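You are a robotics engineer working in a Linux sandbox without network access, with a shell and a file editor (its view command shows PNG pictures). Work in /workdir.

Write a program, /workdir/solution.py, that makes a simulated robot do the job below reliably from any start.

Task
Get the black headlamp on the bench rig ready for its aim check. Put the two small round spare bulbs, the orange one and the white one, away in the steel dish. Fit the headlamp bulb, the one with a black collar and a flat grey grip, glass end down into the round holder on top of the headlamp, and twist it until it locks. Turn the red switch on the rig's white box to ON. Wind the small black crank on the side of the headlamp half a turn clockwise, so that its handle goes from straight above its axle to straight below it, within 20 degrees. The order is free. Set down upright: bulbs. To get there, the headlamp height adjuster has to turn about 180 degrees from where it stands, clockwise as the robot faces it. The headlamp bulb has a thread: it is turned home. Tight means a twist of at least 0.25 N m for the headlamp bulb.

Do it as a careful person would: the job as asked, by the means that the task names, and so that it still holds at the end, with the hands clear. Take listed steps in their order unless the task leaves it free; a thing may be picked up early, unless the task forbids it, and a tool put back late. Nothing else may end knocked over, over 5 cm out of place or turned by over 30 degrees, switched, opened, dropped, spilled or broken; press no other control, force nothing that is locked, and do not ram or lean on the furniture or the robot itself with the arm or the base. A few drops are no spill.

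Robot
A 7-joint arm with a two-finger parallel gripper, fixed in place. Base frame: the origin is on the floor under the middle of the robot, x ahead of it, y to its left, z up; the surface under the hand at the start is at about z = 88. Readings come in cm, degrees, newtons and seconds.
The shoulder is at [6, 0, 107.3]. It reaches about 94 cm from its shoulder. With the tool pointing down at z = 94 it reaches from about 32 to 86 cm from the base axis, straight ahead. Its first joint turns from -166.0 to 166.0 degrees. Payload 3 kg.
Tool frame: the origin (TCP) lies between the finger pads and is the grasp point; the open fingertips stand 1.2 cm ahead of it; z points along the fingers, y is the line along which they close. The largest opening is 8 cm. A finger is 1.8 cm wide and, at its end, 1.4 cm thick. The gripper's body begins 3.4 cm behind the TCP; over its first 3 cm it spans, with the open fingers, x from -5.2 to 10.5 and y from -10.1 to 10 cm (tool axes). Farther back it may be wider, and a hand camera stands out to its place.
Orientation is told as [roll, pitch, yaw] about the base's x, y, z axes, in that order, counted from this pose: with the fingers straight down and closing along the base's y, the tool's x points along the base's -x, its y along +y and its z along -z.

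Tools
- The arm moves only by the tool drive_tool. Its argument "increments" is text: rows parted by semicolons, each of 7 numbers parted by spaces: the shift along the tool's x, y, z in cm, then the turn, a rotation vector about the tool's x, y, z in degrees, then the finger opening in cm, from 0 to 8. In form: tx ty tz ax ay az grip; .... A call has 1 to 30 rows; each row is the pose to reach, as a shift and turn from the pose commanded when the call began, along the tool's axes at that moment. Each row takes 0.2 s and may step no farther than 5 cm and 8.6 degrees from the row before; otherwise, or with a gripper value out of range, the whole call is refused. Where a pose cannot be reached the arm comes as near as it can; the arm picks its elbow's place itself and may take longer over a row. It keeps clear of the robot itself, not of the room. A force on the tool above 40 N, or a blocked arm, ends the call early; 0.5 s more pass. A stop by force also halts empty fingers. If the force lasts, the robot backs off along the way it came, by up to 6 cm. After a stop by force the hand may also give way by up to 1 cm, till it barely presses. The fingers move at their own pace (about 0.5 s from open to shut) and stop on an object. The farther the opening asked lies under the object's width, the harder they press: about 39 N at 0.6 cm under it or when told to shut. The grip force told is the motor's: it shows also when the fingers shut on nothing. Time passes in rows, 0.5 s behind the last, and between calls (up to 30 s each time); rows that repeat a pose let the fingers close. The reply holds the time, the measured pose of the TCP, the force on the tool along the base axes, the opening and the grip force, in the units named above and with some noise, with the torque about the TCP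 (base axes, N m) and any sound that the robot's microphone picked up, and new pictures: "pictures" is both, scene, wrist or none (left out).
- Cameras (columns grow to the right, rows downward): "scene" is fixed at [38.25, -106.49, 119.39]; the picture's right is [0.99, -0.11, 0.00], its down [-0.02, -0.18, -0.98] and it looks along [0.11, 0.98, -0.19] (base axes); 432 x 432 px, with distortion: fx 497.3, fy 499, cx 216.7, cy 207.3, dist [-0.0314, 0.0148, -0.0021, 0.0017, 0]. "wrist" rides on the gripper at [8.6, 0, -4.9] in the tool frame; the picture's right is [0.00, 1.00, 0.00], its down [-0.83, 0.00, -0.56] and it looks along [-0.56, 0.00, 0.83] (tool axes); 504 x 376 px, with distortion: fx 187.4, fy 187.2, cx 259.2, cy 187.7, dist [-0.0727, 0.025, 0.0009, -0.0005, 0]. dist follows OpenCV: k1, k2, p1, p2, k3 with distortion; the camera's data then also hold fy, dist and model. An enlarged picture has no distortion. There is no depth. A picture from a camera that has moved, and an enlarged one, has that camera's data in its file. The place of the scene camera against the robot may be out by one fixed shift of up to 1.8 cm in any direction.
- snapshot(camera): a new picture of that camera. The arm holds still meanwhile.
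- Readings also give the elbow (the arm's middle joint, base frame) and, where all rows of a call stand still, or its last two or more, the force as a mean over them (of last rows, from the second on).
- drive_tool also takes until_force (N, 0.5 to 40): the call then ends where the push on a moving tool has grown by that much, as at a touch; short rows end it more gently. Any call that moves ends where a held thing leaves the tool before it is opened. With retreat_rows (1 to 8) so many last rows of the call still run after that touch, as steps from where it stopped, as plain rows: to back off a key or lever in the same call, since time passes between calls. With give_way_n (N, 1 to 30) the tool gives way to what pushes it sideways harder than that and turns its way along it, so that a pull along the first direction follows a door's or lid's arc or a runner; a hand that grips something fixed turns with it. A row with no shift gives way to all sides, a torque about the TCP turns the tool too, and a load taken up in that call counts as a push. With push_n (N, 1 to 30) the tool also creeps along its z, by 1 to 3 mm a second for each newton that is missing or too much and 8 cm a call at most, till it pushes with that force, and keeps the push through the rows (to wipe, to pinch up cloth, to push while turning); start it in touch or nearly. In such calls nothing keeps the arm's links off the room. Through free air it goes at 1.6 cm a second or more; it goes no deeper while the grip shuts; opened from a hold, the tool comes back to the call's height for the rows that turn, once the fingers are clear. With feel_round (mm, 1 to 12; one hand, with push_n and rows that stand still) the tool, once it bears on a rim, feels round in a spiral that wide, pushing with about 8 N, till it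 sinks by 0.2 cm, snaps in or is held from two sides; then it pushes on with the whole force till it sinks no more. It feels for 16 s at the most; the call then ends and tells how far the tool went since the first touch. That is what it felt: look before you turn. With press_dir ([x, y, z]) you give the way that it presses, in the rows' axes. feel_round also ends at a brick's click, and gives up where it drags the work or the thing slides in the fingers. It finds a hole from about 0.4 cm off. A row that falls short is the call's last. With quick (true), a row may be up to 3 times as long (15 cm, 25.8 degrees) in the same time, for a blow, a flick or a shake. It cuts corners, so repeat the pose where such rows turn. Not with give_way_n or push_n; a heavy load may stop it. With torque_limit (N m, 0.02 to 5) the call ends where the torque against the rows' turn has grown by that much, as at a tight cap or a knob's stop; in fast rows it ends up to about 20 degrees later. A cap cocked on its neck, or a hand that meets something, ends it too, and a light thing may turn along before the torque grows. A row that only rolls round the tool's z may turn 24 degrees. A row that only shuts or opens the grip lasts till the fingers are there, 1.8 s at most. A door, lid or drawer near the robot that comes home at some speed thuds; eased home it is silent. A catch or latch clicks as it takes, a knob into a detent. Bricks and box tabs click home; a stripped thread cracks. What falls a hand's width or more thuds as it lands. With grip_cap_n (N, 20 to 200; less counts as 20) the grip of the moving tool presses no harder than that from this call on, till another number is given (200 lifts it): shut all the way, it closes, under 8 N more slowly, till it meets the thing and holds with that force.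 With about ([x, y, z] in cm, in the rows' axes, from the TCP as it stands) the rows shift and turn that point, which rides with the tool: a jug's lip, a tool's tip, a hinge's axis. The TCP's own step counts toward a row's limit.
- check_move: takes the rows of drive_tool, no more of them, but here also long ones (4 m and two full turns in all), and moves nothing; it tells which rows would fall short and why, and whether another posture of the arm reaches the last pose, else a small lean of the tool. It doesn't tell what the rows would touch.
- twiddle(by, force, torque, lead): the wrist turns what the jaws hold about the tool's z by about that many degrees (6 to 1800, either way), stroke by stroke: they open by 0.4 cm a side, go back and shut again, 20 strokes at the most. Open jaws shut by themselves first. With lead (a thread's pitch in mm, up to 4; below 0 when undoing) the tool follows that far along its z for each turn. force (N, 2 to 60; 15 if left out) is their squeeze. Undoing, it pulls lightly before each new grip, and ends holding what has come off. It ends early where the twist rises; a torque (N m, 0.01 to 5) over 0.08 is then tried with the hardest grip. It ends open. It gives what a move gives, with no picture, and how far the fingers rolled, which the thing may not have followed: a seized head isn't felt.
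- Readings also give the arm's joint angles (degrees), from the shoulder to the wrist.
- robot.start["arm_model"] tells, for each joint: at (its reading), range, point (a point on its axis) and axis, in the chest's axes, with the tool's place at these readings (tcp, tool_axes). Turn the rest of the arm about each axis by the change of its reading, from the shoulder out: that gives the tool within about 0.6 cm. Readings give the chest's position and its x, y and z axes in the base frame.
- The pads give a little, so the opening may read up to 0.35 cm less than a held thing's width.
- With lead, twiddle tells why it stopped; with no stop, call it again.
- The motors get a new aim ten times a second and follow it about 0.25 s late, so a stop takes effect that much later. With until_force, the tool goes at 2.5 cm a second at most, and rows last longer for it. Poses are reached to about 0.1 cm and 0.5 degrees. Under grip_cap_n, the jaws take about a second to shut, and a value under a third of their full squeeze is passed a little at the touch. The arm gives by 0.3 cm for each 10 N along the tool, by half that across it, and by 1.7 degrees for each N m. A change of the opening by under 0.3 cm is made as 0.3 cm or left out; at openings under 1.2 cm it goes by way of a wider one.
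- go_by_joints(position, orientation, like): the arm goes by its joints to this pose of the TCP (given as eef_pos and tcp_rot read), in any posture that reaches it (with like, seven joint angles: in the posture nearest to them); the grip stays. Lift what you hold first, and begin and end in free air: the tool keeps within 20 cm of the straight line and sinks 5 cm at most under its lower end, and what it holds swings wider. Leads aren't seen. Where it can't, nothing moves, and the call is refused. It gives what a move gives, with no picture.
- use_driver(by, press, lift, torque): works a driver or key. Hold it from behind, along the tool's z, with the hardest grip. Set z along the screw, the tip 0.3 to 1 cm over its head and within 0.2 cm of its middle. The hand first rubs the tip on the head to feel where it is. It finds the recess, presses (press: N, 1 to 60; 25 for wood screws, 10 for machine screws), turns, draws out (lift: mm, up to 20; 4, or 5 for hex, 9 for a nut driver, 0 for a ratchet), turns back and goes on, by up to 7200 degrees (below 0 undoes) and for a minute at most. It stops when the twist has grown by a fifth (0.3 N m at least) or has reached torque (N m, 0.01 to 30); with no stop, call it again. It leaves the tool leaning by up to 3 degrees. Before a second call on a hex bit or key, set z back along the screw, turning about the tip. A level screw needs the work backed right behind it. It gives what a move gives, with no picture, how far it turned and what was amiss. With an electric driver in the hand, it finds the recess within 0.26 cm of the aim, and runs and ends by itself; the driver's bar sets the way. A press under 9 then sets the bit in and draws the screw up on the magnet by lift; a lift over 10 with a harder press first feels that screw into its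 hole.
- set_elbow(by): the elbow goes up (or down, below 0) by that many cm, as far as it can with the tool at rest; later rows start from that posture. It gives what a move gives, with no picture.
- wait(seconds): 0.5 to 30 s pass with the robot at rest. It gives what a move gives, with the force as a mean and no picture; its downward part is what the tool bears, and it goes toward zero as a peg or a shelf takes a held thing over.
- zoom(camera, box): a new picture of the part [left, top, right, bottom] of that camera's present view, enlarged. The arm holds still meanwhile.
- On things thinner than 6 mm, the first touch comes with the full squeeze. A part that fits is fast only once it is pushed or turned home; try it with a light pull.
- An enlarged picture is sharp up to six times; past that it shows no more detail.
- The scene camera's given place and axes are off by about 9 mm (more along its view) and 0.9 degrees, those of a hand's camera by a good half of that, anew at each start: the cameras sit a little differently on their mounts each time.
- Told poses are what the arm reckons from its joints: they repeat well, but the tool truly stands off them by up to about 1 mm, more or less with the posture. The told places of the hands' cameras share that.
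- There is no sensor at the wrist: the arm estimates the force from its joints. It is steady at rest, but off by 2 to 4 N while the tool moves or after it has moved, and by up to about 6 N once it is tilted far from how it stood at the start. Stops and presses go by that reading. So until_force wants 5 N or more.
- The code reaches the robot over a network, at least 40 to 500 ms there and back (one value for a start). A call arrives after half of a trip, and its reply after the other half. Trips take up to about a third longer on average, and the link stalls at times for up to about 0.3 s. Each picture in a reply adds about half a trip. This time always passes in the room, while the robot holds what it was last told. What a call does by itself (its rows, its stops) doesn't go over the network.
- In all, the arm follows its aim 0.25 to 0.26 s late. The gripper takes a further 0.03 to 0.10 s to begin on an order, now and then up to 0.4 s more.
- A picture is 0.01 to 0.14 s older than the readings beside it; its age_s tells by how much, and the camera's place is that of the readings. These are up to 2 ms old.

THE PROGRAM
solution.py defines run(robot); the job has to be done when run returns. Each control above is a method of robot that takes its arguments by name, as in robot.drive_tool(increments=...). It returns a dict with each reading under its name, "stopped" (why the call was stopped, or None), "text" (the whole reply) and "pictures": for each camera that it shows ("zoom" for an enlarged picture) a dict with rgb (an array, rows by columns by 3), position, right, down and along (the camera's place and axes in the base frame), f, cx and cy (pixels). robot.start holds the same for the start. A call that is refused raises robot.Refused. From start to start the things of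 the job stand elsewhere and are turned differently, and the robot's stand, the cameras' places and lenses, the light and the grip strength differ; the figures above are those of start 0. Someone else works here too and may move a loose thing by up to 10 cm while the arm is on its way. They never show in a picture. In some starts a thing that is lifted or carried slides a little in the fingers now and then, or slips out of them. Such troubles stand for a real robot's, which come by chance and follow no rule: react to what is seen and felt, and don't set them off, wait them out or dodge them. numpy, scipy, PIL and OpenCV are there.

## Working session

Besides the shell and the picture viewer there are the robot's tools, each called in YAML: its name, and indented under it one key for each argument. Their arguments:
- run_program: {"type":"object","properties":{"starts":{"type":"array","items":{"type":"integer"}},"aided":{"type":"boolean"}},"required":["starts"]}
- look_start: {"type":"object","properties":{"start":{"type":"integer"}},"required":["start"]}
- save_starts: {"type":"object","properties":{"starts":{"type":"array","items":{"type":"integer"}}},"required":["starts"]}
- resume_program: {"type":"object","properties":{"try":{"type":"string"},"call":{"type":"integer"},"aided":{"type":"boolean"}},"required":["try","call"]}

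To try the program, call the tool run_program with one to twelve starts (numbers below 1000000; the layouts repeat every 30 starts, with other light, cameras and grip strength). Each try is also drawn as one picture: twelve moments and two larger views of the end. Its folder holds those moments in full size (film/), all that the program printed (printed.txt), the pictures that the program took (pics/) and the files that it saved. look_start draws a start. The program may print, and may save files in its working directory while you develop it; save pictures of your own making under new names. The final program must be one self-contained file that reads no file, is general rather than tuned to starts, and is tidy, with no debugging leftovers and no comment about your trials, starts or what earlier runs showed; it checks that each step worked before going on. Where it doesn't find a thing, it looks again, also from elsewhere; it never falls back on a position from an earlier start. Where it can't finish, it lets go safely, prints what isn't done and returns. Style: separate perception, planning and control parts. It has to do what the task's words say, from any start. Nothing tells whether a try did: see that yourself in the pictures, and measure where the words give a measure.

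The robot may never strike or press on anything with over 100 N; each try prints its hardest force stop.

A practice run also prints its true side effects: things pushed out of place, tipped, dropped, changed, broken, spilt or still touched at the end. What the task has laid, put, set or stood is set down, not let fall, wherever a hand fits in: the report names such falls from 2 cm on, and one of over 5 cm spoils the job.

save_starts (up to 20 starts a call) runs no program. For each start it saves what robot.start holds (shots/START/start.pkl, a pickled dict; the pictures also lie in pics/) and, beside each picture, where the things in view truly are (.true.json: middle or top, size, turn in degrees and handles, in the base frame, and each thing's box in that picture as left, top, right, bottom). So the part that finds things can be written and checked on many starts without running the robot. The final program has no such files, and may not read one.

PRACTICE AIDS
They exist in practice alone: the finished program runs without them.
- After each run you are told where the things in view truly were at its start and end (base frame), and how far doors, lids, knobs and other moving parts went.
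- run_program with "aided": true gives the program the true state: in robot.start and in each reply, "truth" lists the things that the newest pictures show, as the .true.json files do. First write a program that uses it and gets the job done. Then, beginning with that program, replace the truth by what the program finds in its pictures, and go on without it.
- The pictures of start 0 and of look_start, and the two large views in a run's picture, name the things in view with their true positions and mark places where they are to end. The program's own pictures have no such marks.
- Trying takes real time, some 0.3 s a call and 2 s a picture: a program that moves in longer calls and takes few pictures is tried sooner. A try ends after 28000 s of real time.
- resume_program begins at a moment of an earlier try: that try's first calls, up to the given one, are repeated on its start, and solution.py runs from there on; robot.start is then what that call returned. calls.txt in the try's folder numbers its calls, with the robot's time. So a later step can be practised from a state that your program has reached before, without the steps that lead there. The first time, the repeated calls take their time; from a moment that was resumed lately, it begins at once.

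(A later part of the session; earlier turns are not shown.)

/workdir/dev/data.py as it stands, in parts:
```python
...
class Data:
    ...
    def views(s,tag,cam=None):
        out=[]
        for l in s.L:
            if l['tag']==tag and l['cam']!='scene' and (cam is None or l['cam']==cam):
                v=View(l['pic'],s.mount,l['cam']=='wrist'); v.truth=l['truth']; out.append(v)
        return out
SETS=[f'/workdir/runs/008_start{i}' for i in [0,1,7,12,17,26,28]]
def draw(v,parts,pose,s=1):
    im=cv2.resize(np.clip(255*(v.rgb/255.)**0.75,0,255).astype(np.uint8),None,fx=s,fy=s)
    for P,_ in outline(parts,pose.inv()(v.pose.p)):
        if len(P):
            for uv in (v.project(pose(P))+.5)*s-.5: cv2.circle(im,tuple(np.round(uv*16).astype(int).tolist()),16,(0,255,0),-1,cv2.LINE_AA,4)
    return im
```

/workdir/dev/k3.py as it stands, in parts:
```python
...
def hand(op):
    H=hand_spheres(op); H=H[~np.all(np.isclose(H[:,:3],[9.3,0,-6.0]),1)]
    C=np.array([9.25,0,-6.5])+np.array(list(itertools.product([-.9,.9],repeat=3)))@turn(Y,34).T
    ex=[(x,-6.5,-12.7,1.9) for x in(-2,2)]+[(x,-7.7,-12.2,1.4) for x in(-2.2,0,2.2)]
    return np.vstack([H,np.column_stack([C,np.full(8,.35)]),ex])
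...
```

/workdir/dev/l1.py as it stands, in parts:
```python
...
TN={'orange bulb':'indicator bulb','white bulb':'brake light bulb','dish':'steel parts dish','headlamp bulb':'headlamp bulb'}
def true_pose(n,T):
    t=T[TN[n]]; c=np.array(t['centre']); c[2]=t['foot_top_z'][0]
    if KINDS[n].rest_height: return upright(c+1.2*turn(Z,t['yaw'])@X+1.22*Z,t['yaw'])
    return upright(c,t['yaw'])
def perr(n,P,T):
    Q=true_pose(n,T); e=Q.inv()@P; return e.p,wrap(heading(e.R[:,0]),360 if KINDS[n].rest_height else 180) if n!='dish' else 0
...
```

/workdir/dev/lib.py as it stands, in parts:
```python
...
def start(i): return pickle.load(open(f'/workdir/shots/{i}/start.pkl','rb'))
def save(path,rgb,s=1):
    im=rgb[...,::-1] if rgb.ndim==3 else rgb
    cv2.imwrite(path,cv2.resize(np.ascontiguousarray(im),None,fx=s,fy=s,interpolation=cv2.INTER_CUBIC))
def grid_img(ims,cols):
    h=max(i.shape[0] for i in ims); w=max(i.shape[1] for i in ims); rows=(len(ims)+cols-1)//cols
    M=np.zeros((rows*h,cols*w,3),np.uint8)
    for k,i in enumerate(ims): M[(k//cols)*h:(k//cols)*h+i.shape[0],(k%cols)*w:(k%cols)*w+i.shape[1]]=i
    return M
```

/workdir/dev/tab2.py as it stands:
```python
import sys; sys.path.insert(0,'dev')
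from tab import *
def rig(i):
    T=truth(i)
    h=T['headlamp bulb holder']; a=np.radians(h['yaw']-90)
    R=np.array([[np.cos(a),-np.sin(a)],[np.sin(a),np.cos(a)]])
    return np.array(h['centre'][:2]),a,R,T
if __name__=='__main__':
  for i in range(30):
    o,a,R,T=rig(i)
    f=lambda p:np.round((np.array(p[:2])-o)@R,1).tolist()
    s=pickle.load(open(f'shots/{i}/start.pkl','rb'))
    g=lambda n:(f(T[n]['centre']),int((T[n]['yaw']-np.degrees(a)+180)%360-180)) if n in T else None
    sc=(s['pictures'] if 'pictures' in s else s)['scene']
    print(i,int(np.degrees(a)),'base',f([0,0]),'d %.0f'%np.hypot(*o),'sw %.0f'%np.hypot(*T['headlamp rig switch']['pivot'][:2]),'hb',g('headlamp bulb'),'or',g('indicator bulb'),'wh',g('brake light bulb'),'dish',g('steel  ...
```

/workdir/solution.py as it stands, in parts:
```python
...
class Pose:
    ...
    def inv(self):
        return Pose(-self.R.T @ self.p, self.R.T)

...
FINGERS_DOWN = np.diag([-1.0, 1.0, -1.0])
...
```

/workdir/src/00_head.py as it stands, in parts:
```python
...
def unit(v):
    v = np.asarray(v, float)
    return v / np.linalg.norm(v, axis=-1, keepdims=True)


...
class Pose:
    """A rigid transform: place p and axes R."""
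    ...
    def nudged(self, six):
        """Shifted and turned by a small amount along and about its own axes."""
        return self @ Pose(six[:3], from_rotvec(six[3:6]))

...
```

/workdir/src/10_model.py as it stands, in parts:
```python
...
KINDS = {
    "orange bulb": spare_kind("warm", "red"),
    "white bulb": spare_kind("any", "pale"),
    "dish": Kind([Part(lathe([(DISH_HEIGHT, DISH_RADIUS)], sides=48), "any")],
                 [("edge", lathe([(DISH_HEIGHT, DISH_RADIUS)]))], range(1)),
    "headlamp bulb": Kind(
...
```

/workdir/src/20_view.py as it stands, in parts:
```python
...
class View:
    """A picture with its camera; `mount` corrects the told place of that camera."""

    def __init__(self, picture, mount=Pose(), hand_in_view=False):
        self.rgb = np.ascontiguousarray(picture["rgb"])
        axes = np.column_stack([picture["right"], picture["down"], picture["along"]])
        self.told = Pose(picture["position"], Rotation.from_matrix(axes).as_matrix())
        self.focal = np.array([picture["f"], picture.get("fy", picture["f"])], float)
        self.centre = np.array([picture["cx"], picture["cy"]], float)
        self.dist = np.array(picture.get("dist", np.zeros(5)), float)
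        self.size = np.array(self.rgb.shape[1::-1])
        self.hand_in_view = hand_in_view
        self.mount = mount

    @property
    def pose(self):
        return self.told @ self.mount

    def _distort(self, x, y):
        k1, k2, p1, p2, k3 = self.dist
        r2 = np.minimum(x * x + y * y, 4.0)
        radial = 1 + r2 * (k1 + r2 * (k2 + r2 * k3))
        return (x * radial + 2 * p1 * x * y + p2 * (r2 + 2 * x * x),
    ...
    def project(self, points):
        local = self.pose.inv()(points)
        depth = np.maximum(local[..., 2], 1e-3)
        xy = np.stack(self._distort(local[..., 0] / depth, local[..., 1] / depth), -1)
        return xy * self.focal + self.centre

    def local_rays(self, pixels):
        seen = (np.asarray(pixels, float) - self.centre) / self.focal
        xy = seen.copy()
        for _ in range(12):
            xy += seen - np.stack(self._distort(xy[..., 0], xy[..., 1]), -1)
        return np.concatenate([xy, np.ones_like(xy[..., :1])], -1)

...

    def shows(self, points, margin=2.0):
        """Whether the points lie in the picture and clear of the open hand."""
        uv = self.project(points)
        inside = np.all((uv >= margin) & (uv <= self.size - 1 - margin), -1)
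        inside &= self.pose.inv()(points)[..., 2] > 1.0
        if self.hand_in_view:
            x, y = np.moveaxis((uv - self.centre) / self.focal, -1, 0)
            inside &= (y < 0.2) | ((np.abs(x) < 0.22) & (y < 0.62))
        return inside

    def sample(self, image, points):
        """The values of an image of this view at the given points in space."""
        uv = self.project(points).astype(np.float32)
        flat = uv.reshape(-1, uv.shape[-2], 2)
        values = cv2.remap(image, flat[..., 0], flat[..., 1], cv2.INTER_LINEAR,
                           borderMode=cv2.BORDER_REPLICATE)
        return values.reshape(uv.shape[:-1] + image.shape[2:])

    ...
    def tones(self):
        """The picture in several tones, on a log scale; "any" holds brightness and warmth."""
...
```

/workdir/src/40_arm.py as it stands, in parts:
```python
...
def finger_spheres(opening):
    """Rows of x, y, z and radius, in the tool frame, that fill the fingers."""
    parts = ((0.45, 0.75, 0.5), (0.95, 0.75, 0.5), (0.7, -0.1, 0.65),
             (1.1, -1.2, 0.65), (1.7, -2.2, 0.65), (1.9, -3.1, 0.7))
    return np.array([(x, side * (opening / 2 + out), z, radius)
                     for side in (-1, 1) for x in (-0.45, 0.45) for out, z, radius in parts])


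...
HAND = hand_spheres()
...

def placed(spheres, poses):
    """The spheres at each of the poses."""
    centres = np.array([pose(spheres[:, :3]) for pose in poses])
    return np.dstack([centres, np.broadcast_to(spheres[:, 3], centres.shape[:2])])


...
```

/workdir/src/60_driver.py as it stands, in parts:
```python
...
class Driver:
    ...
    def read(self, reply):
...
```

```bash
cd /workdir; cat src/44_moves.py src/60_driver.py src/62_pilot.py dev/tools.py dev/e6.py dev/lib.py dev/data.py dev/l1.py dev/p1.py dev/sim.py
```

```text
# ---- The manoeuvres of the job -------------------------------------------------------

def by_cost(options, cost):
    return sorted(((cost(*option), *option) for option in itertools.product(*options)))


def ways_out(rig, pose, rise):
    """Pairs of poses, the nearer first, by which to leave a place low on the bench."""
    back, out = -pose.R[:, 2], -rig.R[:, 0]
    yield 0.0, pose.shifted(3 * back), pose.shifted(rise * back / back[2])
    yield 0.2, pose.shifted(3 * Z), pose.shifted(rise * Z)
    yield 0.4, pose.shifted(2.7 * Z), pose.shifted(rise * Z + 7 * out)


def spare_spheres(bulb, tool):
    """A spare bulb as spheres in the tool frame."""
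    rows = [(0, GLOBE_RADIUS), (-1.5, 0.9), (-2.9, 0.8)]
    return np.array([(*(tool.inv() @ bulb)(x * X), radius) for x, radius in rows])


def spare_grasps(planner, name, bulb):
    """Ways to take a spare bulb across its globe."""
    opening, touches = 2 * GLOBE_RADIUS + 1.5, ("bench", name)
    options = by_cost([(0, -10, 10, -20, 20), (0, 180), range(-40, 41, 10), (0, -8, 8, -16, 16)],
                      lambda skew, flip, lean, side: (skew / 14) ** 2 + (lean / 18) ** 2 + (side / 9) ** 2)
    grasps = []
    for _, skew, flip, lean, side in options:
        pose = tool_pose(bulb.p, heading(bulb.R[:, 0]) + skew + flip, lean)
        pose = pose.turned(pose.R[:, 0], side)
        fingers = placed(finger_spheres(opening), [pose])[0]
        rise = bulb.p[2] - GLOBE_RADIUS + 0.3 - (fingers[:, 2] - fingers[:, 3]).min()
        grasps.append(pose.shifted(rise * pose.R[:, 2] / pose.R[2, 2]))
    roomy = planner.hand_clearance(grasps, opening, touches) > planner.LEAST_CLEARANCE + 0.1
    for (cost, *_), grasp in itertools.compress(zip(options, grasps), roomy):
        for extra, near, stage in ways_out(planner.room.rig, grasp, 8.0):
            yield Manoeuvre(stage, [Leg([near, grasp], opening, touches)], cost + extra)


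# Places (rig frame), azimuths and leans from which the hand camera surveys the bench.
SURVEY = (((-38, -8, 124), 0, 10), ((-38, -28, 112), 55, 0), ((-36, -14, 106), 85, 15),
          ((-36, -8, 112), 0, -22), ((-36, 2, 108), 0, 22), ((-38, 22, 112), -60, 0),
          ((-38, 8, 106), -95, 15), ((-34, 16, 122), 0, -5))


def lookouts(start):
    """High poses to look out from, ever farther to both sides of where the hand began."""
    for aside in (0, -40, 0, 40, 80, 40, 0, -40, -80):
        bearing = np.clip(heading(start.p) + aside, -100, 90)
        yield tool_pose(turn(Z, bearing) @ (48, 0, 131), bearing, 28)


def stations(rig, pose):
    """A pose to look from, and stand-ins for it near by."""
    options = [(0, 4, -4, 8, -8), (0, 4, 9), (0, -25, 25, -50, 50)]
    for cost, x, z, yaw in by_cost(options, lambda x, z, yaw: (x * x + z * z) / 30 + (yaw / 25) ** 2):
        yield Manoeuvre(pose.turned(Z, yaw).shifted(rig.R @ (x, 0, z)), [Leg([], 8.0)], cost)

# ======================================================================================
# Control
# ======================================================================================

class Driver:
    """The robot's controls, in terms of poses in the base frame."""

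    def __init__(self, robot):
        self.robot = robot
        self.mount = Pose()
        self.opening = 8.0
        self.read(robot.start)
        self.aim = self.pose

    def read(self, reply):
        angles = Rotation.from_euler("xyz", reply["tcp_rot"], degrees=True)
        self.pose = Pose(reply["eef_pos"], angles.as_matrix() @ FINGERS_DOWN)
        self.joints = np.array(reply["joint angles"])
        self.force = np.array(reply.get("mean force", reply["ft_force"]))
        self.torque = np.array(reply["ft_torque"])
        self.gap = reply["finger_gap"]
        self.stopped = reply["stopped"]
        self.text = reply["text"]

    def drive(self, rows, opening=None, **options):
        """Drives through closely spaced poses; tells whether it came to the last one."""
        if opening is not None:
            self.opening = float(np.clip(opening, 0, 8))
        for first in range(0, len(rows), 30):
            part = rows[first:first + 30]
            steps = [self.aim.inv() @ pose for pose in part]
            text = ";".join(" ".join(f"{n:.3f}" for n in (*s.p, *rotvec(s.R), self.opening))
                            for s in steps)
            self.read(self.robot.drive_tool(increments=text, **options))
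            distance, angle = self.pose.gap_to(part[-1])
            if not self.stopped and (distance > 1.5 or angle > 5):
                self.stopped = "it fell short"
            self.aim = self.pose if self.stopped else part[-1]
            if self.stopped:
                return False
        return True

    def move(self, *goals, step=4.0, swing=7.5, rest=0, **options):
        """Drives straight from goal to goal, by at most `step` and `swing` a row."""
        rows = subdivide([self.aim, *goals], step, swing)
        return self.drive(rows + rows[-1:] * rest, **options)

    def settle(self, goal, within=0.06):
        """Takes out what is left of the error to a goal in free air."""
        for _ in range(3):
            distance, angle = self.pose.gap_to(goal)
            if distance < within and angle < 6 * within:
                break
            self.aim = self.pose
            self.move(goal, step=1.0, rest=1)

    def set_fingers(self, opening, **options):
        self.drive([self.aim] * 2, opening, **options)

    def set_posture(self, joints):
        """Swings the elbow toward these joint angles, with the tool staying where it is."""
        angles = Rotation.from_matrix(self.aim.R @ FINGERS_DOWN).as_euler("xyz", degrees=True)
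        self.read(self.robot.go_by_joints(position=self.aim.p.tolist(),
                                          orientation=angles.tolist(), like=joints.tolist()))

    def look(self, camera="wrist"):
        picture = self.robot.snapshot(camera=camera)["pictures"][camera]
        return View(picture, self.mount, True) if camera == "wrist" else View(picture)

    def enlarge(self, view, point, radius):
        """An enlarged picture of a ball round a point; `view` is the camera's present view."""
        depth = max(view.pose.inv()(point)[2], 1.0)
        half = np.clip(radius * view.focal[0] / depth * view.size / view.size.min(),
                       view.size / 14, view.size / 2)
        middle = np.clip(view.project(point), half, view.size - half)
        box = np.round(np.append(middle - half, middle + half)).astype(int).tolist()
        reply = self.robot.zoom(camera="wrist" if view.hand_in_view else "scene", box=box)
        return View(reply["pictures"]["zoom"], view.mount)



class Pilot:
    """Takes the hand through free air to where a manoeuvre begins."""

    def __init__(self, driver, planner):
        self.driver, self.planner = driver, planner
        self.load = None

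    def find_route(self, joints, goal):
        driver, room = self.driver, self.planner.room
        return self.planner.route(joints, driver.aim, goal, driver.opening, self.load, room.floor())

    def travel(self, goal):
        driver, arm = self.driver, self.planner.arm
        way = self.find_route(driver.joints, goal)
        if way is None:
            for joints in list(arm.swivels(arm.follow(driver.joints, driver.aim), driver.aim, 3))[1:]:
                if self.find_route(joints, goal) and self.swivel(joints):
                    way = self.find_route(driver.joints, goal)
                    break
        if way is None:
            raise Failed("there is no clear way for the hand")
        driver.move(*way, step=4.0 if self.load is None else 2.5)
        if driver.stopped or driver.pose.gap_to(goal)[0] > 1.0:
            raise Failed(f"the arm did not get there ({driver.stopped})")

    def swivel(self, joints):
        """Swings the elbow over to these joints, if there is room for that."""
        driver, planner = self.driver, self.planner
        count = int(np.abs(joints - driver.joints).max() // 25) + 1
        stops = [planner.arm.follow(q, driver.aim) for q in np.linspace(driver.joints, joints, count + 1)[1:]]
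        if any(q is None for q in stops) or planner.link_clearance(stops) < 1.5:
            return False
        for q in stops:
            driver.set_posture(q)
        return True

    def begin(self, manoeuvre):
        """Goes to the manoeuvre's stage, and into a posture from which it can be done."""
        driver, planner = self.driver, self.planner
        self.travel(manoeuvre.stage)
        poses, _ = planner.sweep(manoeuvre)
        if planner.arm_strain(driver.joints, poses) > planner.arm_strain(manoeuvre.joints, poses) + 0.5:
            self.swivel(manoeuvre.joints)
        if np.isinf(planner.arm_strain(driver.joints, poses)):
            raise Failed("the arm finds no posture for it")
import pickle,time
np.set_printoptions(precision=2,suppress=True,linewidth=200)
LOG=[]; TRUTH={}
OUT=open('out.txt','w')
def say(*a): print(*a,file=OUT,flush=True)
class Spy:
    """logs pictures + truth"""
    def __init__(s,robot): s.r=robot; s.start=robot.start; s.Refused=robot.Refused; s.t=0; s.note(robot.start,'start'); s.n=0
    def note(s,rep,name):
        s.t=rep.get('time_s',s.t)
        for x in rep.get('truth',[]) or []: TRUTH[x['name']]=x
        for k,p in (rep.get('pictures') or {}).items(): LOG.append(dict(tag=TAG[0],cam=k,pic=p,truth=dict(TRUTH),t=s.t))
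    def __getattr__(s,name):
        def f(**kw):
            rep=getattr(s.r,name)(**kw); s.note(rep,name); s.n+=1; return rep
        return f
TAG=['start']
def tag(t): TAG[0]=t
def dump(): pickle.dump(LOG,open('log.pkl','wb'))
def rig_from_truth():
    h=TRUTH['headlamp bulb holder']; R=turn(Z,h['yaw']-90)
    return Pose(R@np.round(R.T@np.array([*h['centre'][:2],0])),R)
def show(d,tag,rig=Pose()):
    extra=[x for x in d.text.split('\n') if not x.startswith(('time_s','eef','tcp','ft_','finger','joint','elbow','chest','mean'))]
    say(tag,rig.inv()(d.pose.p),'err',np.array(d.pose.gap_to(d.aim)),'F',d.force@rig.R,'T',d.torque@rig.R,'gap',d.gap,np.round(d.joints).astype(int),extra)
def true_spare(n):
    t=TRUTH[n]; g=np.array(t['centre'])+1.2*turn(Z,t['yaw'])@X; g[2]=t['foot_top_z'][0]+1.22; return upright(g,t['yaw'])
def true_room(room):
    for n,a in {'steel parts dish':('dish',7.5,4.2,6.2),'headlamp bulb':('headlamp bulb',2,6.3),'indicator bulb':('indicator bulb',2.4,2.5),'brake light bulb':('brake light bulb',2.4,2.5)}.items():
        if n in TRUTH: t=TRUTH[n]; room.put(a[0],[*t['centre'][:2],t['foot_top_z'][0]],*a[1:])
def run(robot):
    robot=Spy(robot)
    try: go(robot)
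    finally: dump()
def go(robot):
    d=Driver(robot); K=Kinematics(robot.start); tag('lookout')
    for P in list(lookouts(d.pose))[:3]: d.move(P); d.look()
    rig=rig_from_truth(); room=Room(rig,K.shoulder); true_room(room); pl=Planner(K,room); pi=Pilot(d,pl)
    def station(p,az,lean):
        m=pl.choose(stations(rig,rig@tool_pose(p,az,lean))); pi.begin(m); show(d,'st %.1f'%m.cost,rig)
    def zoom(t,v,p,r): tag(t); d.enlarge(v,p,r)
    for k,s in enumerate(SURVEY):
        station(*s); tag('view'); v=d.look()
        if k==1: zoom('label',v,rig([-15,-34,96.5]),5.5); zoom('dish',v,np.array(TRUTH['steel parts dish']['centre']),10)
        if k==3: zoom('hbulb',v,np.array(TRUTH['headlamp bulb']['centre']),5)
        if k==4: zoom('crank',v,rig([-18,-1,100]),7.5)
        if k==6: zoom('crank',v,rig([-18,-1,100]),7.5)
    true_room(room)
    station((-16,0,120),0,15); tag('x'); v=d.look(); zoom('holder',v,rig([0,0,107.5]),3.5); zoom('crank',v,rig([-18,-1,100]),7.5)
    station((-8,-10,118),45,20); tag('x'); v=d.look(); zoom('holder',v,rig([0,0,107.5]),3.5)
    station((-24,-34,104),0,35); tag('x'); v=d.look(); zoom('label',v,rig([-15,-34,96.5]),5.5)
    for n in ['indicator bulb','brake light bulb']:
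        b=true_spare(n); m=pl.choose(spare_grasps(pl,n,b))
        if m is None: station((-28,13,104),0,15)
        else: pi.begin(m); show(d,n,rig)
        tag('x'); v=d.look(); zoom(n,v,b.p,4.5)
    say('time',robot.t)
import glob,pickle,json,sys,time
for f in sorted(glob.glob('/workdir/src/*.py')): exec(compile(open(f).read(),f,'exec'))
np.set_printoptions(precision=2,suppress=True,linewidth=170)
def true_things(i):
    T={}
    for c in ['scene','wrist']:
        for t in json.load(open(f'/workdir/shots/{i%30}/pics/000_{c}.true.json'))['things']: T[t['name']]=t
    return T
def true_rig(i):
    h=true_things(i)['headlamp bulb holder']; yaw=h['yaw']-90; R=turn(Z,yaw)
    b=R.T@np.array([*h['centre'][:2],0]); b=np.array([np.round(b[0]),np.round(b[1]),0])
    return Pose(R@b,R)
def start(i): return pickle.load(open(f'/workdir/shots/{i}/start.pkl','rb'))
def save(path,rgb,s=1):
    im=rgb[...,::-1] if rgb.ndim==3 else rgb
    cv2.imwrite(path,cv2.resize(np.ascontiguousarray(im),None,fx=s,fy=s,interpolation=cv2.INTER_CUBIC))
def grid_img(ims,cols):
    h=max(i.shape[0] for i in ims); w=max(i.shape[1] for i in ims); rows=(len(ims)+cols-1)//cols
    M=np.zeros((rows*h,cols*w,3),np.uint8)
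    for k,i in enumerate(ims): M[(k//cols)*h:(k//cols)*h+i.shape[0],(k%cols)*w:(k%cols)*w+i.shape[1]]=i
    return M
exec(open('/workdir/dev/lib.py').read())
import os
class Data:
    def __init__(s,path,calib=True):
        s.i=int(path.split('start')[-1]); s.L=pickle.load(open(path+'/log.pkl','rb')); s.rig=true_rig(s.i); s.mount=Pose(); s.bench=88
        f=path+'/mount.pkl'
        if calib:
            if not os.path.exists(f):
                m,h,n=calibrate_mount(s.views('view'),s.rig); pickle.dump((m.p,m.R,h,n),open(f,'wb'))
            p,R,s.bench,s.n=pickle.load(open(f,'rb')); s.mount=Pose(p,R)
    def views(s,tag,cam=None):
        out=[]
        for l in s.L:
            if l['tag']==tag and l['cam']!='scene' and (cam is None or l['cam']==cam):
                v=View(l['pic'],s.mount,l['cam']=='wrist'); v.truth=l['truth']; out.append(v)
        return out
SETS=[f'/workdir/runs/008_start{i}' for i in [0,1,7,12,17,26,28]]
def draw(v,parts,pose,s=1):
    im=cv2.resize(np.clip(255*(v.rgb/255.)**0.75,0,255).astype(np.uint8),None,fx=s,fy=s)
    for P,_ in outline(parts,pose.inv()(v.pose.p)):
        if len(P):
            for uv in (v.project(pose(P))+.5)*s-.5: cv2.circle(im,tuple(np.round(uv*16).astype(int).tolist()),16,(0,255,0),-1,cv2.LINE_AA,4)
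    return im
exec(open('/workdir/dev/data.py').read())
TN={'orange bulb':'indicator bulb','white bulb':'brake light bulb','dish':'steel parts dish','headlamp bulb':'headlamp bulb'}
def true_pose(n,T):
    t=T[TN[n]]; c=np.array(t['centre']); c[2]=t['foot_top_z'][0]
    if KINDS[n].rest_height: return upright(c+1.2*turn(Z,t['yaw'])@X+1.22*Z,t['yaw'])
    return upright(c,t['yaw'])
def perr(n,P,T):
    Q=true_pose(n,T); e=Q.inv()@P; return e.p,wrap(heading(e.R[:,0]),360 if KINDS[n].rest_height else 180) if n!='dish' else 0
if __name__=='__main__':
  for p in SETS:
    D=Data(p); vs=D.views('view'); room=Room(D.rig,np.array([6,0,107.3])); T=vs[-1].truth
    for n,k in KINDS.items():
        t=time.time(); c=spot(k,vs,room,3); t=time.time()-t; e,a=perr(n,c[0][0],T)
        single=''
        for v in vs:
            Q=true_pose(n,T)
            if v.shows(Q.p[None]+[0,0,3 if not k.rest_height else 0],8)[0] and not room.hides(v.pose.p,Q.p[None])[0] and np.linalg.norm(Q.p-v.pose.p)<52:
                cs=spot(k,[v],room,5); hit=[j for j,(P,s) in enumerate(cs) if np.linalg.norm(perr(n,P,T)[0])<1.2]; single+=str(hit[0]) if hit else 'X'
        print(D.i,n[:6],e[:2],round(a),np.array([x[1] for x in c]),round(t,1),single)
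exec(open('/workdir/dev/lib.py').read())
def world(i):
    s=start(i); K=Kinematics(s); rig=true_rig(i); T=true_things(i); room=Room(rig,K.shoulder)
    d=T['steel parts dish']['centre']; room.put('dish',[d[0],d[1],88],7.5,4.2,6.2); B={}
    for n in ['indicator bulb','brake light bulb']:
        t=T[n]; u=turn(Z,t['yaw'])@X; g=np.array(t['centre'])+1.2*u; g[2]=89.22; B[n]=upright(g,t['yaw']); room.put(n,[*t['centre'][:2],88],2.4,2.5)
    return K,rig,T,room,B,Planner(K,room)
if __name__=='__main__':
  for i in range(30):
    K,rig,T,room,B,pl=world(i)
    for n,b in B.items():
        t=time.time(); m=pl.choose(spare_grasps(pl,n,b))
        if m is None or m.cost>0.3 or m.clearance<1.2: print(i,n[:5],rig.inv()(b.p)[:2],m and (round(m.cost,1),round(m.clearance,2),m.joints.round(),round(pl.posture(pl.sweep(m)[0])[1],1)),round(time.time()-t,1))
# offline fake robot: kinematics only
exec(open('/workdir/dev/lib.py').read())
class Fake:
    Refused=RuntimeError
    def __init__(s,i):
        s.start=dict(start(i)); s.start['truth']=list(true_things(i).values()); s.K=Kinematics(s.start); s.q=np.array(s.start['joint angles']); s.T=s.K.chain(s.q)[0]; s.t=0; s.n=0
    def rep(s):
        e=Rotation.from_matrix(s.T.R@FINGERS_DOWN).as_euler('xyz',degrees=True)
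        return {'eef_pos':s.T.p,'tcp_rot':e,'joint angles':s.q,'ft_force':[0,0,0],'ft_torque':[0,0,0],'finger_gap':8,'stopped':None,'text':'','time_s':s.t}
    def drive_tool(s,increments,**kw):
        T0=s.T
        for r in increments.split(';'):
            v=np.array(r.split(),float); s.T=T0.nudged(v); s.q=s.K.follow(s.q,s.T); s.t+=.2
        s.t+=.8; return s.rep()
    def go_by_joints(s,position,orientation,like): s.q=s.K.follow(np.array(like),s.T); s.t+=2; s.n+=1; return s.rep()
    def snapshot(s,camera): return {'pictures':{camera:s.start['pictures'][camera]}}
    def zoom(s,camera,box): return {'pictures':{'zoom':s.start['pictures'][camera]}}
if __name__=='__main__':
    import os; os.chdir('/tmp'); exec(open('/workdir/dev/tools.py').read()); exec(open('/workdir/dev/'+sys.argv[1]).read()); dump=lambda:0
    for i in range(30):
        TRUTH.clear(); f=Fake(i); t=time.time()
        try: run(f); print(i,round(f.t),f.n,round(time.time()-t,1),end=' | ')
        except Exception as e: print('\n',i,'FAIL',repr(e),open('out.txt').read().split('\n')[-2])
```

View /workdir/start0/pics/000_wrist.png

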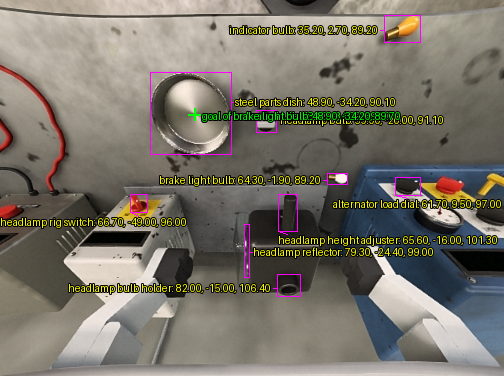

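View /workdir/start0/pics/000_scene.png

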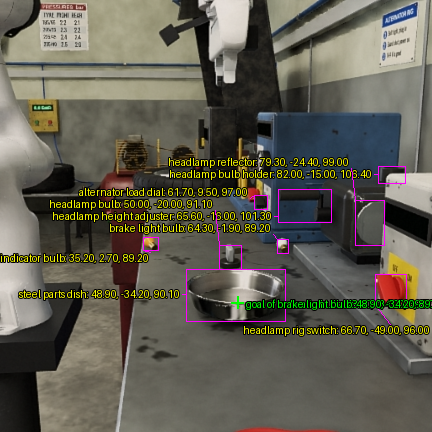

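```bash
cd /workdir; python3 dev/tab2.py; cat dev/e2.py dev/e3.py; cat dev/k3.py dev/k4.py
```

```text
0 0 base [-82.0, 15.0] d 83 sw 84 hb ([-32.0, -5.0], -90) or ([-46.8, 17.7], 111) wh ([-17.7, 13.1], 85) dish [-33.1, -19.2] tcp [-33.2, -6.1] cam [-43.8, -91.5] 497
1 45 base [-77.0, -5.0] d 77 sw 69 hb None or ([-20.5, -6.4], -95) wh ([-11.8, 13.8], -25) dish [-29.2, -21.0] tcp [-49.6, -34.7] cam [-59.8, -83.4] 496
2 45 base [-82.0, 5.0] d 82 sw 78 hb ([-32.0, -4.9], -90) or ([-36.3, 1.1], -90) wh ([-38.6, 26.3], 90) dish [-33.9, -22.7] tcp [-37.8, -15.0] cam [-67.5, -76.6] 422
3 45 base [-82.0, 10.0] d 83 sw 81 hb ([-32.0, -5.0], -90) or ([-35.4, 30.9], 15) wh ([-29.6, 17.2], 45) dish [-32.5, -15.7] tcp [-43.6, 4.8] cam [-54.2, -76.8] 485
4 0 base [-82.0, 5.0] d 82 sw 78 hb ([-32.0, -5.0], -90) or ([-41.1, -12.1], 132) wh ([-41.0, 29.9], 30) dish [-40.4, -30.3] tcp [-40.6, 14.2] cam [-61.0, -82.9] 453
5 0 base [-72.0, -50.0] d 88 sw 60 hb None or ([-40.2, 19.3], -168) wh ([-18.4, 16.5], 101) dish [-39.3, -32.3] tcp [-27.0, -35.1] cam [-90.9, 40.8] 406
6 0 base [-82.0, 5.0] d 82 sw 78 hb ([-32.0, -5.0], -90) or ([-38.3, -8.5], -70) wh ([-31.2, 18.0], 90) dish [-25.0, -23.2] tcp [-33.8, -13.7] cam [-75.8, -66.4] 415
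7 45 base [-87.0, 10.0] d 88 sw 85 hb ([-32.0, -4.9], -90) or ([-45.7, 12.6], 50) wh ([-9.0, 17.5], -180) dish [-37.8, -32.1] tcp [-40.7, -1.7] cam [-82.9, -75.4] 512
8 45 base [-82.0, -0.0] d 82 sw 76 hb None or ([-44.0, 14.3], -104) wh ([-22.8, 16.2], -20) dish [-28.4, -22.1] tcp [-44.9, -32.8] cam [-81.7, -76.1] 388
9 45 base [-82.0, 10.0] d 83 sw 81 hb None or ([-41.6, 27.4], -40) wh ([-26.0, 24.8], 146) dish [-24.8, -21.8] tcp [-46.4, 31.6] cam [-57.2, -79.1] 453
10 45 base [-82.0, 10.0] d 83 sw 81 hb None or ([-41.3, -11.5], -54) wh ([-24.7, -4.5], -88) dish [-40.6, -27.4] tcp [-29.6, 21.0] cam [-39.1, -82.4] 454
11 45 base [-77.0, 10.0] d 78 sw 77 hb ([-32.0, -5.0], -90) or ([-31.9, -14.4], 153) wh ([-21.2, 16.5], -91) dish [-24.6, -34.8] tcp [-36.1, -16.8] cam [-67.8, -112.3] 573
12 -45 base [-82.0, 15.0] d 83 sw 84 hb None or ([-37.8, -12.5], 39) wh ([-40.9, 35.9], 15) dish [-32.7, -29.2] tcp [-55.6, -21.2] cam [-94.2, -100.6] 548
13 45 base [-77.0, 15.1] d 78 sw 80 hb ([-32.0, -4.9], -90) or ([-27.4, -10.5], -141) wh ([-39.2, 7.6], -131) dish [-29.1, -24.3] tcp [-44.5, -4.9] cam [-70.4, -78.0] 430
14 45 base [-82.0, 20.0] d 84 sw 87 hb None or ([-39.2, 25.2], -83) wh ([-45.5, 34.7], 160) dish [-33.4, -32.5] tcp [-27.4, 14.3] cam [-54.2, -87.5] 491
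15 -270 base [-77.0, 15.0] d 78 sw 80 hb ([-32.0, -5.0], -90) or ([-31.8, -12.4], 11) wh ([-44.7, -0.2], 108) dish [-27.9, -31.3] tcp [-33.7, 10.9] cam [-125.5, -137.7] 573
16 45 base [-87.0, 5.0] d 87 sw 83 hb None or ([-41.1, 6.4], -119) wh ([-27.6, 22.3], -65) dish [-39.6, -32.1] tcp [-49.1, -30.1] cam [-59.2, -80.0] 440
17 0 base [-87.0, -5.0] d 87 sw 79 hb ([-32.0, -5.0], -90) or ([-37.9, 15.9], -66) wh ([-16.5, 13.9], -48) dish [-25.8, -26.3] tcp [-50.3, 5.9] cam [-83.7, 54.0] 480
18 45 base [-87.0, 15.0] d 88 sw 88 hb None or ([-39.2, -4.2], -100) wh ([-29.6, 12.9], 95) dish [-35.1, -38.2] tcp [-56.2, -6.4] cam [-34.5, -89.8] 471
19 45 base [-77.0, 10.0] d 78 sw 77 hb None or ([-42.6, 25.9], -104) wh ([-30.9, 38.1], 41) dish [-32.9, -28.5] tcp [-55.3, -25.6] cam [-25.9, -79.6] 416
20 -45 base [-87.0, 5.0] d 87 sw 83 hb None or ([-25.9, -9.1], -102) wh ([-46.5, 21.1], 112) dish [-25.5, -23.4] tcp [-60.5, -28.6] cam [-45.1, -87.2] 466
21 45 base [-82.0, -0.0] d 82 sw 76 hb None or ([-18.8, 3.4], 143) wh ([-29.4, 13.4], -14) dish [-41.9, -20.4] tcp [-37.5, 19.9] cam [-38.9, -83.1] 488
22 0 base [-87.0, -5.0] d 87 sw 79 hb ([-32.0, -5.0], -90) or ([-21.2, -6.6], -124) wh ([-32.0, 7.6], -48) dish [-35.7, -39.2] tcp [-36.5, -19.8] cam [-72.6, 50.5] 458
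23 45 base [-82.0, 5.0] d 82 sw 78 hb None or ([-44.8, 28.8], -22) wh ([-37.7, 9.4], -96) dish [-39.7, -35.9] tcp [-49.1, 23.4] cam [-40.8, -97.4] 550
24 45 base [-82.0, 20.0] d 84 sw 87 hb ([-32.0, -4.9], -90) or ([-31.0, 20.6], -48) wh ([-42.1, 6.2], -141) dish [-27.7, -25.2] tcp [-42.6, -13.0] cam [-80.4, -67.1] 376
25 45 base [-82.0, 10.0] d 83 sw 81 hb None or ([-42.9, 18.6], 94) wh ([-7.8, 13.5], -81) dish [-33.9, -37.3] tcp [-33.7, 25.8] cam [-110.6, -89.0] 573
26 45 base [-77.0, 15.1] d 78 sw 80 hb ([-32.0, -4.9], -90) or ([-30.9, 21.8], -57) wh ([-33.4, 12.6], 130) dish [-23.6, -27.7] tcp [-35.9, 2.7] cam [-38.3, -81.2] 517
27 45 base [-87.0, -5.0] d 87 sw 79 hb ([-32.0, -5.0], -90) or ([-38.2, 22.1], -158) wh ([-40.2, 35.1], 151) dish [-36.3, -23.7] tcp [-37.0, -18.4] cam [-19.7, -85.4] 417
28 45 base [-82.0, -20.0] d 84 sw 69 hb None or ([-22.4, -3.2], -40) wh ([-45.5, -0.6], -21) dish [-25.0, -34.5] tcp [-45.5, -36.5] cam [-13.4, -131.8] 573
29 45 base [-77.0, 10.0] d 78 sw 77 hb ([-32.0, -5.0], -90) or ([-42.9, 9.5], 41) wh ([-26.0, 4.5], 168) dish [-39.1, -26.4] tcp [-44.7, -15.2] cam [-44.0, -90.6] 520
def tb(a,n='headlamp bulb'):
    rep=a.r.snapshot(camera='wrist'); a.log.append(('',rep))
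    t=truth(rep).get(n); print('   truth',t and (t['centre'],t['yaw'],t['tilt'],t['foot_top_z']))
def run(robot):
    a=Arm(robot)
    sc=robot.start['pictures']['scene']
    B=np.array([42.43,21.21]); H=np.array([61.52,47.38])
    R=tool(135,0)
    a.move([*B,102],R); a.show()
    a.zoomat(sc,'scene',[*B,91],18)
    a.move([*B,93.2],R,step=2,hold=1); a.move([*B,93.2],R); a.show()
    a.move(a.p,grip=0,hold=3); a.show()
    a.move([*B,116],R); a.show()
    w=a.snap(); a.zoomat(w,'wrist',a.p-[0,0,2],70)
    R=tool(100,0)
    a.move([*H,115],R,hold=1); a.move([*H,115],R); a.show(); tb(a)
    a.zoomat(sc,'scene',[*H,109],25)
    a.move([*H,108],R,step=0.5,until_force=6); a.show(); print(a.last['text']); tb(a)
    a.zoomat(sc,'scene',[*H,109],25)
    for k in range(8):
        a.take(robot.drive_tool(increments=';'.join('0 0 0 0 0 %d 0'%(5*j) for j in range(1,5)),push_n=6,torque_limit=0.4)); a.show(); print(a.last['text'][:0]); tb(a)
        if a.last['stopped']: print(a.last['text']); break
    a.zoomat(sc,'scene',[*H,109],25)
    a.dump()
def tb(a,n='headlamp bulb'):
    t=truth(a.last).get(n); return t and (t['centre'],t['yaw'],t['tilt'],t['foot_top_z'])
def run(robot):
    a=Arm(robot); a.grip=0
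    a.show()
    def step(d,**kw):
        n=int(np.ceil(abs(d)/5))
        rows=['0 0 0 0 0 %.2f 0'%(d*j/n) for j in range(1,n+1)]
        a.take(robot.drive_tool(increments=';'.join(rows+[rows[-1]]*3),**kw)); l=a.last
        extra=[x for x in l['text'].split('\n') if not x.startswith(('time_s','eef','tcp','ft_','finger','joint','elbow','chest'))]
        print(d,l['eef_pos'],l['tcp_rot'],l['ft_force'],l['ft_torque'],l['finger_gap'],l['finger_force'],tb(a),extra)
    step(40,pictures='wrist'); step(40,pictures='wrist'); step(3);step(3)
    for k in range(12): step(1,pictures='wrist')
    for k in range(8): step(2,pictures='wrist')
exec(open('/workdir/dev/lib.py').read())
from scipy.optimize import differential_evolution
FX={"bench": ((-48.5, -200, 0), (10, 200, 88)),"wall": ((9, -200, 0), (40, 200, 300)),
    "rig plate": ((-16.1, -41.5, 80), (10, 11.1, 89.9)),"white box": ((-14.2, -41, 80), (10, -27, 108.5)),
    "headlamp": ((-12, -11, 92.3), (7, 7.0, 105)),"holder":((-2.2,-2.2,100),(2.2,2.2,107.7)),"hub":((-15,-2.3,97.7),(-12,0.3,103.8)),"handle":((-22,-2.1,101.7),(-12,0.1,103.9)),
    "blue plate": ((-20, 19.3, 80), (10, 100, 90.4)),"blue box": ((-19, 19.7, 80), (10, 100, 118)),
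    "blue controls": ((-22.3, 21, 93.5), (-18, 100, 110.5))}
LO=np.array([v[0] for v in FX.values()],float); HI=np.array([v[1] for v in FX.values()],float)
def hand(op):
    H=hand_spheres(op); H=H[~np.all(np.isclose(H[:,:3],[9.3,0,-6.0]),1)]
    C=np.array([9.25,0,-6.5])+np.array(list(itertools.product([-.9,.9],repeat=3)))@turn(Y,34).T
    ex=[(x,-6.5,-12.7,1.9) for x in(-2,2)]+[(x,-7.7,-12.2,1.4) for x in(-2.2,0,2.2)]
    return np.vstack([H,np.column_stack([C,np.full(8,.35)]),ex])
def gaps(R,p,H):
    c=np.einsum('mij,nj->mni',R,H[:,:3])+p[:,None]
    b=np.maximum(LO[:,None,None]-c,c-HI[:,None,None]); d=np.linalg.norm(np.maximum(b,0),axis=-1)+np.minimum(b.max(-1),0)-H[:,3]
    d[0,:,:24]+=0.8
    return d
def Rs(az,lean,side):
    return Rotation.from_euler('ZYX',np.column_stack([az,-lean,side]),degrees=True).as_matrix()@FINGERS_DOWN
def search(target,op,box,azr):
    H=hand(op)
    def mk(v):
        R=Rs(*v[:3]); return R,target-np.einsum('mij,jm->mi',R,v[3:6])
    def f(v): return -gaps(*mk(v),H).min((0,2))
    r=differential_evolution(f,[azr,(-85,85),(-30,30),*box],vectorized=True,updating='deferred',popsize=15,maxiter=60,seed=1,polish=False,tol=1e-4)
    d=gaps(*mk(r.x[:,None]),H)[:,0]; o=np.argsort(d.min(1))[:3]
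    return round(-r.fun,2),r.x.round(1),[(list(FX)[k],H[d[k].argmin(),:3].round(0).tolist()) for k in o]
if __name__=='__main__':
  for i in [5,7,25,1,0,17]:
    rig=true_rig(i); t=true_things(i)['brake light bulb']; u=turn(Z,t['yaw'])@X; g=rig.inv()(np.array(t['centre'])+1.2*u); g[2]=89.25
    print(i,g,int(wrap(t['yaw']-heading(rig.R[:,0]))))
    for azr in [(-45,45),(45,135),(-135,-45),(135,225)]:
        for op,ym in [(3.6,.3),(8,2.5)]:
            r=search(g,op,[(-.45,.45),(-ym,ym),(-.2,.8)],azr)
            if r[0]>-1.5: print('  grasp',op,*r)
exec(open('/workdir/dev/k3.py').read().split("if __name__")[0])
for i in [7,25]:
    rig=true_rig(i); t=true_things(i)['brake light bulb']; u=rig.R.T@turn(Z,t['yaw'])@X; g=rig.inv()(np.array(t['centre']))+1.2*u; g[2]=89.25
    print(i,g,u)
    for name,tg in [('behind45',g+[.9,0,.9]),('top',g+[0,0,1.25]),('neck',g-1.8*u+[.8,0,0]),('base',g-3*u+[.75,0,-.3]),('basetop',g-3*u+[0,0,.3])]:
      for azr in [(45,135)]:
        for op,yb in [(8,(-4.01,-4)),(8,(-5.4,-4)),(0,(-1,1))]:
            r=search(tg,op,[(-.7,.7),yb,(1.1,1.2)],azr)
            if r[0]>-1.5: print(' ',name,op,*r)
```

```bash
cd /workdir
python3 - <<'E'
import re
s=open('src/20_view.py').read()
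s=s.replace('''    """A picture with its camera; `mount` corrects the told place of that camera."""

    def __init__(self, picture, mount=Pose(), hand_in_view=False):''','''    """A picture with its camera.

    `mount` corrects the told place of the camera; `hand` holds spheres that block its sight.
    """

    def __init__(self, picture, mount=Pose(), hand=()):''')
s=s.replace('''        self.hand_in_view = hand_in_view
        self.mount = mount
''','''        self.mount = mount
        self.open_sight = self._sight_past(np.reshape(hand, (-1, 4)))

    def _sight_past(self, spheres):
        """For each block of 4 by 4 pixels, whether its ray misses all the spheres."""
        pixels = np.stack(np.meshgrid(*(np.arange(1.5, n + 4, 4) for n in self.size)), -1)
        centres = self.pose.inv()(spheres[:, :3])
        along = np.maximum(unit(self.local_rays(pixels)) @ centres.T, 0)
        return np.all(np.sum(centres ** 2, 1) - along ** 2 > (spheres[:, 3] + 0.25) ** 2, -1)
''')
a=s.index('    def shows('); b=s.index('    def sample(')
s=s[:a]+'''    def shows(self, points, margin=2.0):
        """Whether the points lie in the picture and clear of the hand."""
        uv = self.project(points)
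        inside = np.all((uv >= margin) & (uv <= self.size - 1 - margin), -1)
        inside &= self.pose.inv()(points)[..., 2] > 1.0
        blocks = (np.clip(uv, 0, self.size - 1) // 4).astype(int)
        return inside & self.open_sight[blocks[..., 1], blocks[..., 0]]

'''+s[b:]
open('src/20_view.py','w').write(s)
s=open('dev/data.py').read()
a=s.index('    def views('); b=s.index('SETS=')
s=s[:a]+'''    def views(s,tag,cam=None):
        out=[]; tool=None
        for l in s.L:
            if l['cam']=='wrist' and 'tool' not in l: tool=View(l['pic']).told@CAM.inv()
            if l['tag']==tag and l['cam']!='scene' and (cam is None or l['cam']==cam):
                t=Pose(*l['tool']) if 'tool' in l else tool
                v=View(l['pic'],s.mount,placed(sight_spheres(l.get('gap',8)),[t])[0]); v.truth=l['truth']; v.tool=t; v.t=l['t']; out.append(v)
        return out
_s=start(0); CAM=Pose(_s['eef_pos'],Rotation.from_euler('xyz',_s['tcp_rot'],degrees=True).as_matrix()@FINGERS_DOWN).inv()@View(_s['pictures']['wrist']).told
'''+s[b:]
open('dev/data.py','w').write(s)
s=open('src/40_arm.py').read()
s=s.replace('''def placed(''','''def sight_spheres(opening):
    """The parts of the hand that its camera sees."""
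    return np.vstack([finger_spheres(opening), HAND[(HAND[:, 0] < 1) & (HAND[:, 2] > -7)]])


def placed(''')
open('src/40_arm.py','w').write(s)
E
cat > dev/m1.py <<'E'
exec(open('/workdir/dev/data.py').read())
print(CAM.p,CAM.R)
ims=[]
for p in SETS[:4]:
    D=Data(p); v=D.views('view')[3]
    m=cv2.resize(v.open_sight.astype(np.uint8),None,fx=4,fy=4,interpolation=cv2.INTER_NEAREST)[:376,:504]
    im=v.rgb.copy(); cs,_=cv2.findContours(m,cv2.RETR_LIST,cv2.CHAIN_APPROX_NONE); cv2.drawContours(im,cs,-1,(0,255,0)); ims.append(im)
save('/tmp/a.png',grid_img(ims,2))
E
time python3 dev/m1.py
```

```text
[ 8.54  0.01 -4.88] [[ 0.   -0.83 -0.56]
 [ 1.    0.    0.  ]
 [ 0.   -0.56  0.83]]
real	0m1.281s
user	0m1.054s
sys	0m0.205s
```

View /tmp/a.png

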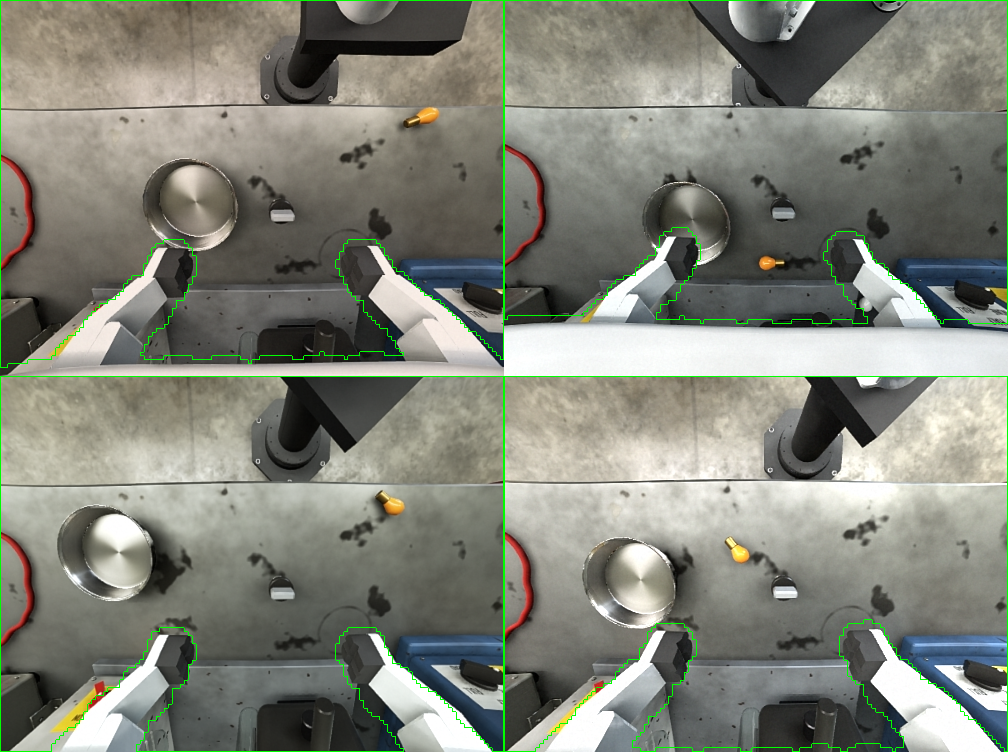

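```bash
cd /workdir; cat > dev/l2.py <<'E'
exec(open('/workdir/dev/l1.py').read().split("if __name__")[0])
ims=[]
for p in SETS:
    D=Data(p); vs=D.views('view'); T=vs[-1].truth
    for n in ['orange bulb','white bulb']:
        z=D.views(TN[n],'zoom')[0]; Q=true_pose(n,T); k=KINDS[n]
        t=time.time(); P,q=fit([z],k.parts,Q.nudged([.3,-.3,0,0,0,12]),(.4,.4,0,0,0,12)); t=time.time()-t
        P2,q2=fit(vs,k.parts,Q.nudged([.3,-.3,0,0,0,12]),(.4,.4,0,0,0,12))
        g=Q(k.marks[0][1]); b=Q(k.marks[1][1])
        f=lambda pts:np.array([z.sample(z.tones[t],pts).mean()-np.median(z.tones[t]) for t in('light','warm','red')])
        print(D.i,n[:5],*perr(n,P,T),round(q,2),'| survey',perr(n,P2,T)[0][:2],round(perr(n,P2,T)[1]),round(q2,2),f(g),f(b),round(t,2))
        ims.append(cv2.resize(draw(z,k.parts,P),None,fx=.6,fy=.6,interpolation=cv2.INTER_AREA))
save('/tmp/a.png',grid_img(ims,4))
E
time python3 dev/l2.py
```

```text
0 orang [-0.03 -0.07  0.  ] 0.9553383717239399 0.63 | survey [ 0.07 -0.09] 0 0.6 [-0.05  1.59  0.38] [0.33 0.71 0.14] 0.07
0 white [0.07 0.01 0.  ] 2.079461980299783 0.58 | survey [ 0.02 -0.13] 1 0.71 [0.97 0.05 0.03] [0.28 0.96 0.27] 0.08
1 orang [0.24 0.21 0.  ] 2.0173620412581386 0.56 | survey [-0.05  0.05] 2 0.6 [0.13 1.66 0.42] [0.27 0.82 0.24] 0.07
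1 white [0.17 0.14 0.  ] 1.7617121227804091 0.63 | survey [-0.04  0.12] 2 0.68 [1.22 0.06 0.05] [-0.07  0.96  0.27] 0.09
7 orang [0.18 0.08 0.  ] 1.1261450714297894 0.59 | survey [ 0.1  -0.03] 1 0.67 [0.3  1.31 0.33] [-0.08  0.89  0.26] 0.07
7 white [-0.13 -0.13  0.  ] 0.35828188881606593 0.55 | survey [-0.15  0.  ] 2 0.64 [ 1.12 -0.    0.03] [1.19 0.   0.04] 0.07
12 orang [0.15 0.   0.  ] 1.6112173437274464 0.61 | survey [-0.01  0.01] 3 0.63 [0.44 1.04 0.18] [0.12 0.89 0.26] 0.07
12 white [0.1  0.01 0.  ] 1.4439973691706882 0.6 | survey [-0.04 -0.02] 1 0.64 [ 0.8  -0.06  0.01] [0.13 0.86 0.25] 0.08
17 orang [0.27 0.02 0.  ] 0.9151232617864764 0.56 | survey [ 0.14 -0.06] 0 0.62 [0.03 1.52 0.43] [-0.39  0.91  0.25] 0.07
17 white [ 0.18 -0.11  0.  ] 0.5572167768865484 0.53 | survey [ 0.07 -0.14] 2 0.66 [0.74 0.05 0.03] [0.66 0.67 0.15] 0.08
26 orang [0.17 0.   0.  ] 1.0234123198284806 0.55 | survey [-0.09 -0.25] -3 0.63 [0.49 1.34 0.39] [0.35 0.78 0.21] 0.08
26 white [0.12 0.15 0.  ] 1.0818477718263466 0.5 | survey [0.02 0.14] 1 0.68 [ 0.26 -0.01  0.01] [-0.64  0.95  0.27] 0.08
28 orang [0.05 0.02 0.  ] 1.2851785458783809 0.63 | survey [0.18 0.2 ] 5 0.6 [-0.15  1.76  0.48] [0.38 0.74 0.15] 0.07
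28 white [0.16 0.12 0.  ] 1.158793275857846 0.6 | survey [0.11 0.06] 1 0.61 [ 0.92 -0.04  0.01] [-0.21  0.97  0.27] 0.08
real	0m9.379s
user	0m8.772s
sys	0m0.471s
```

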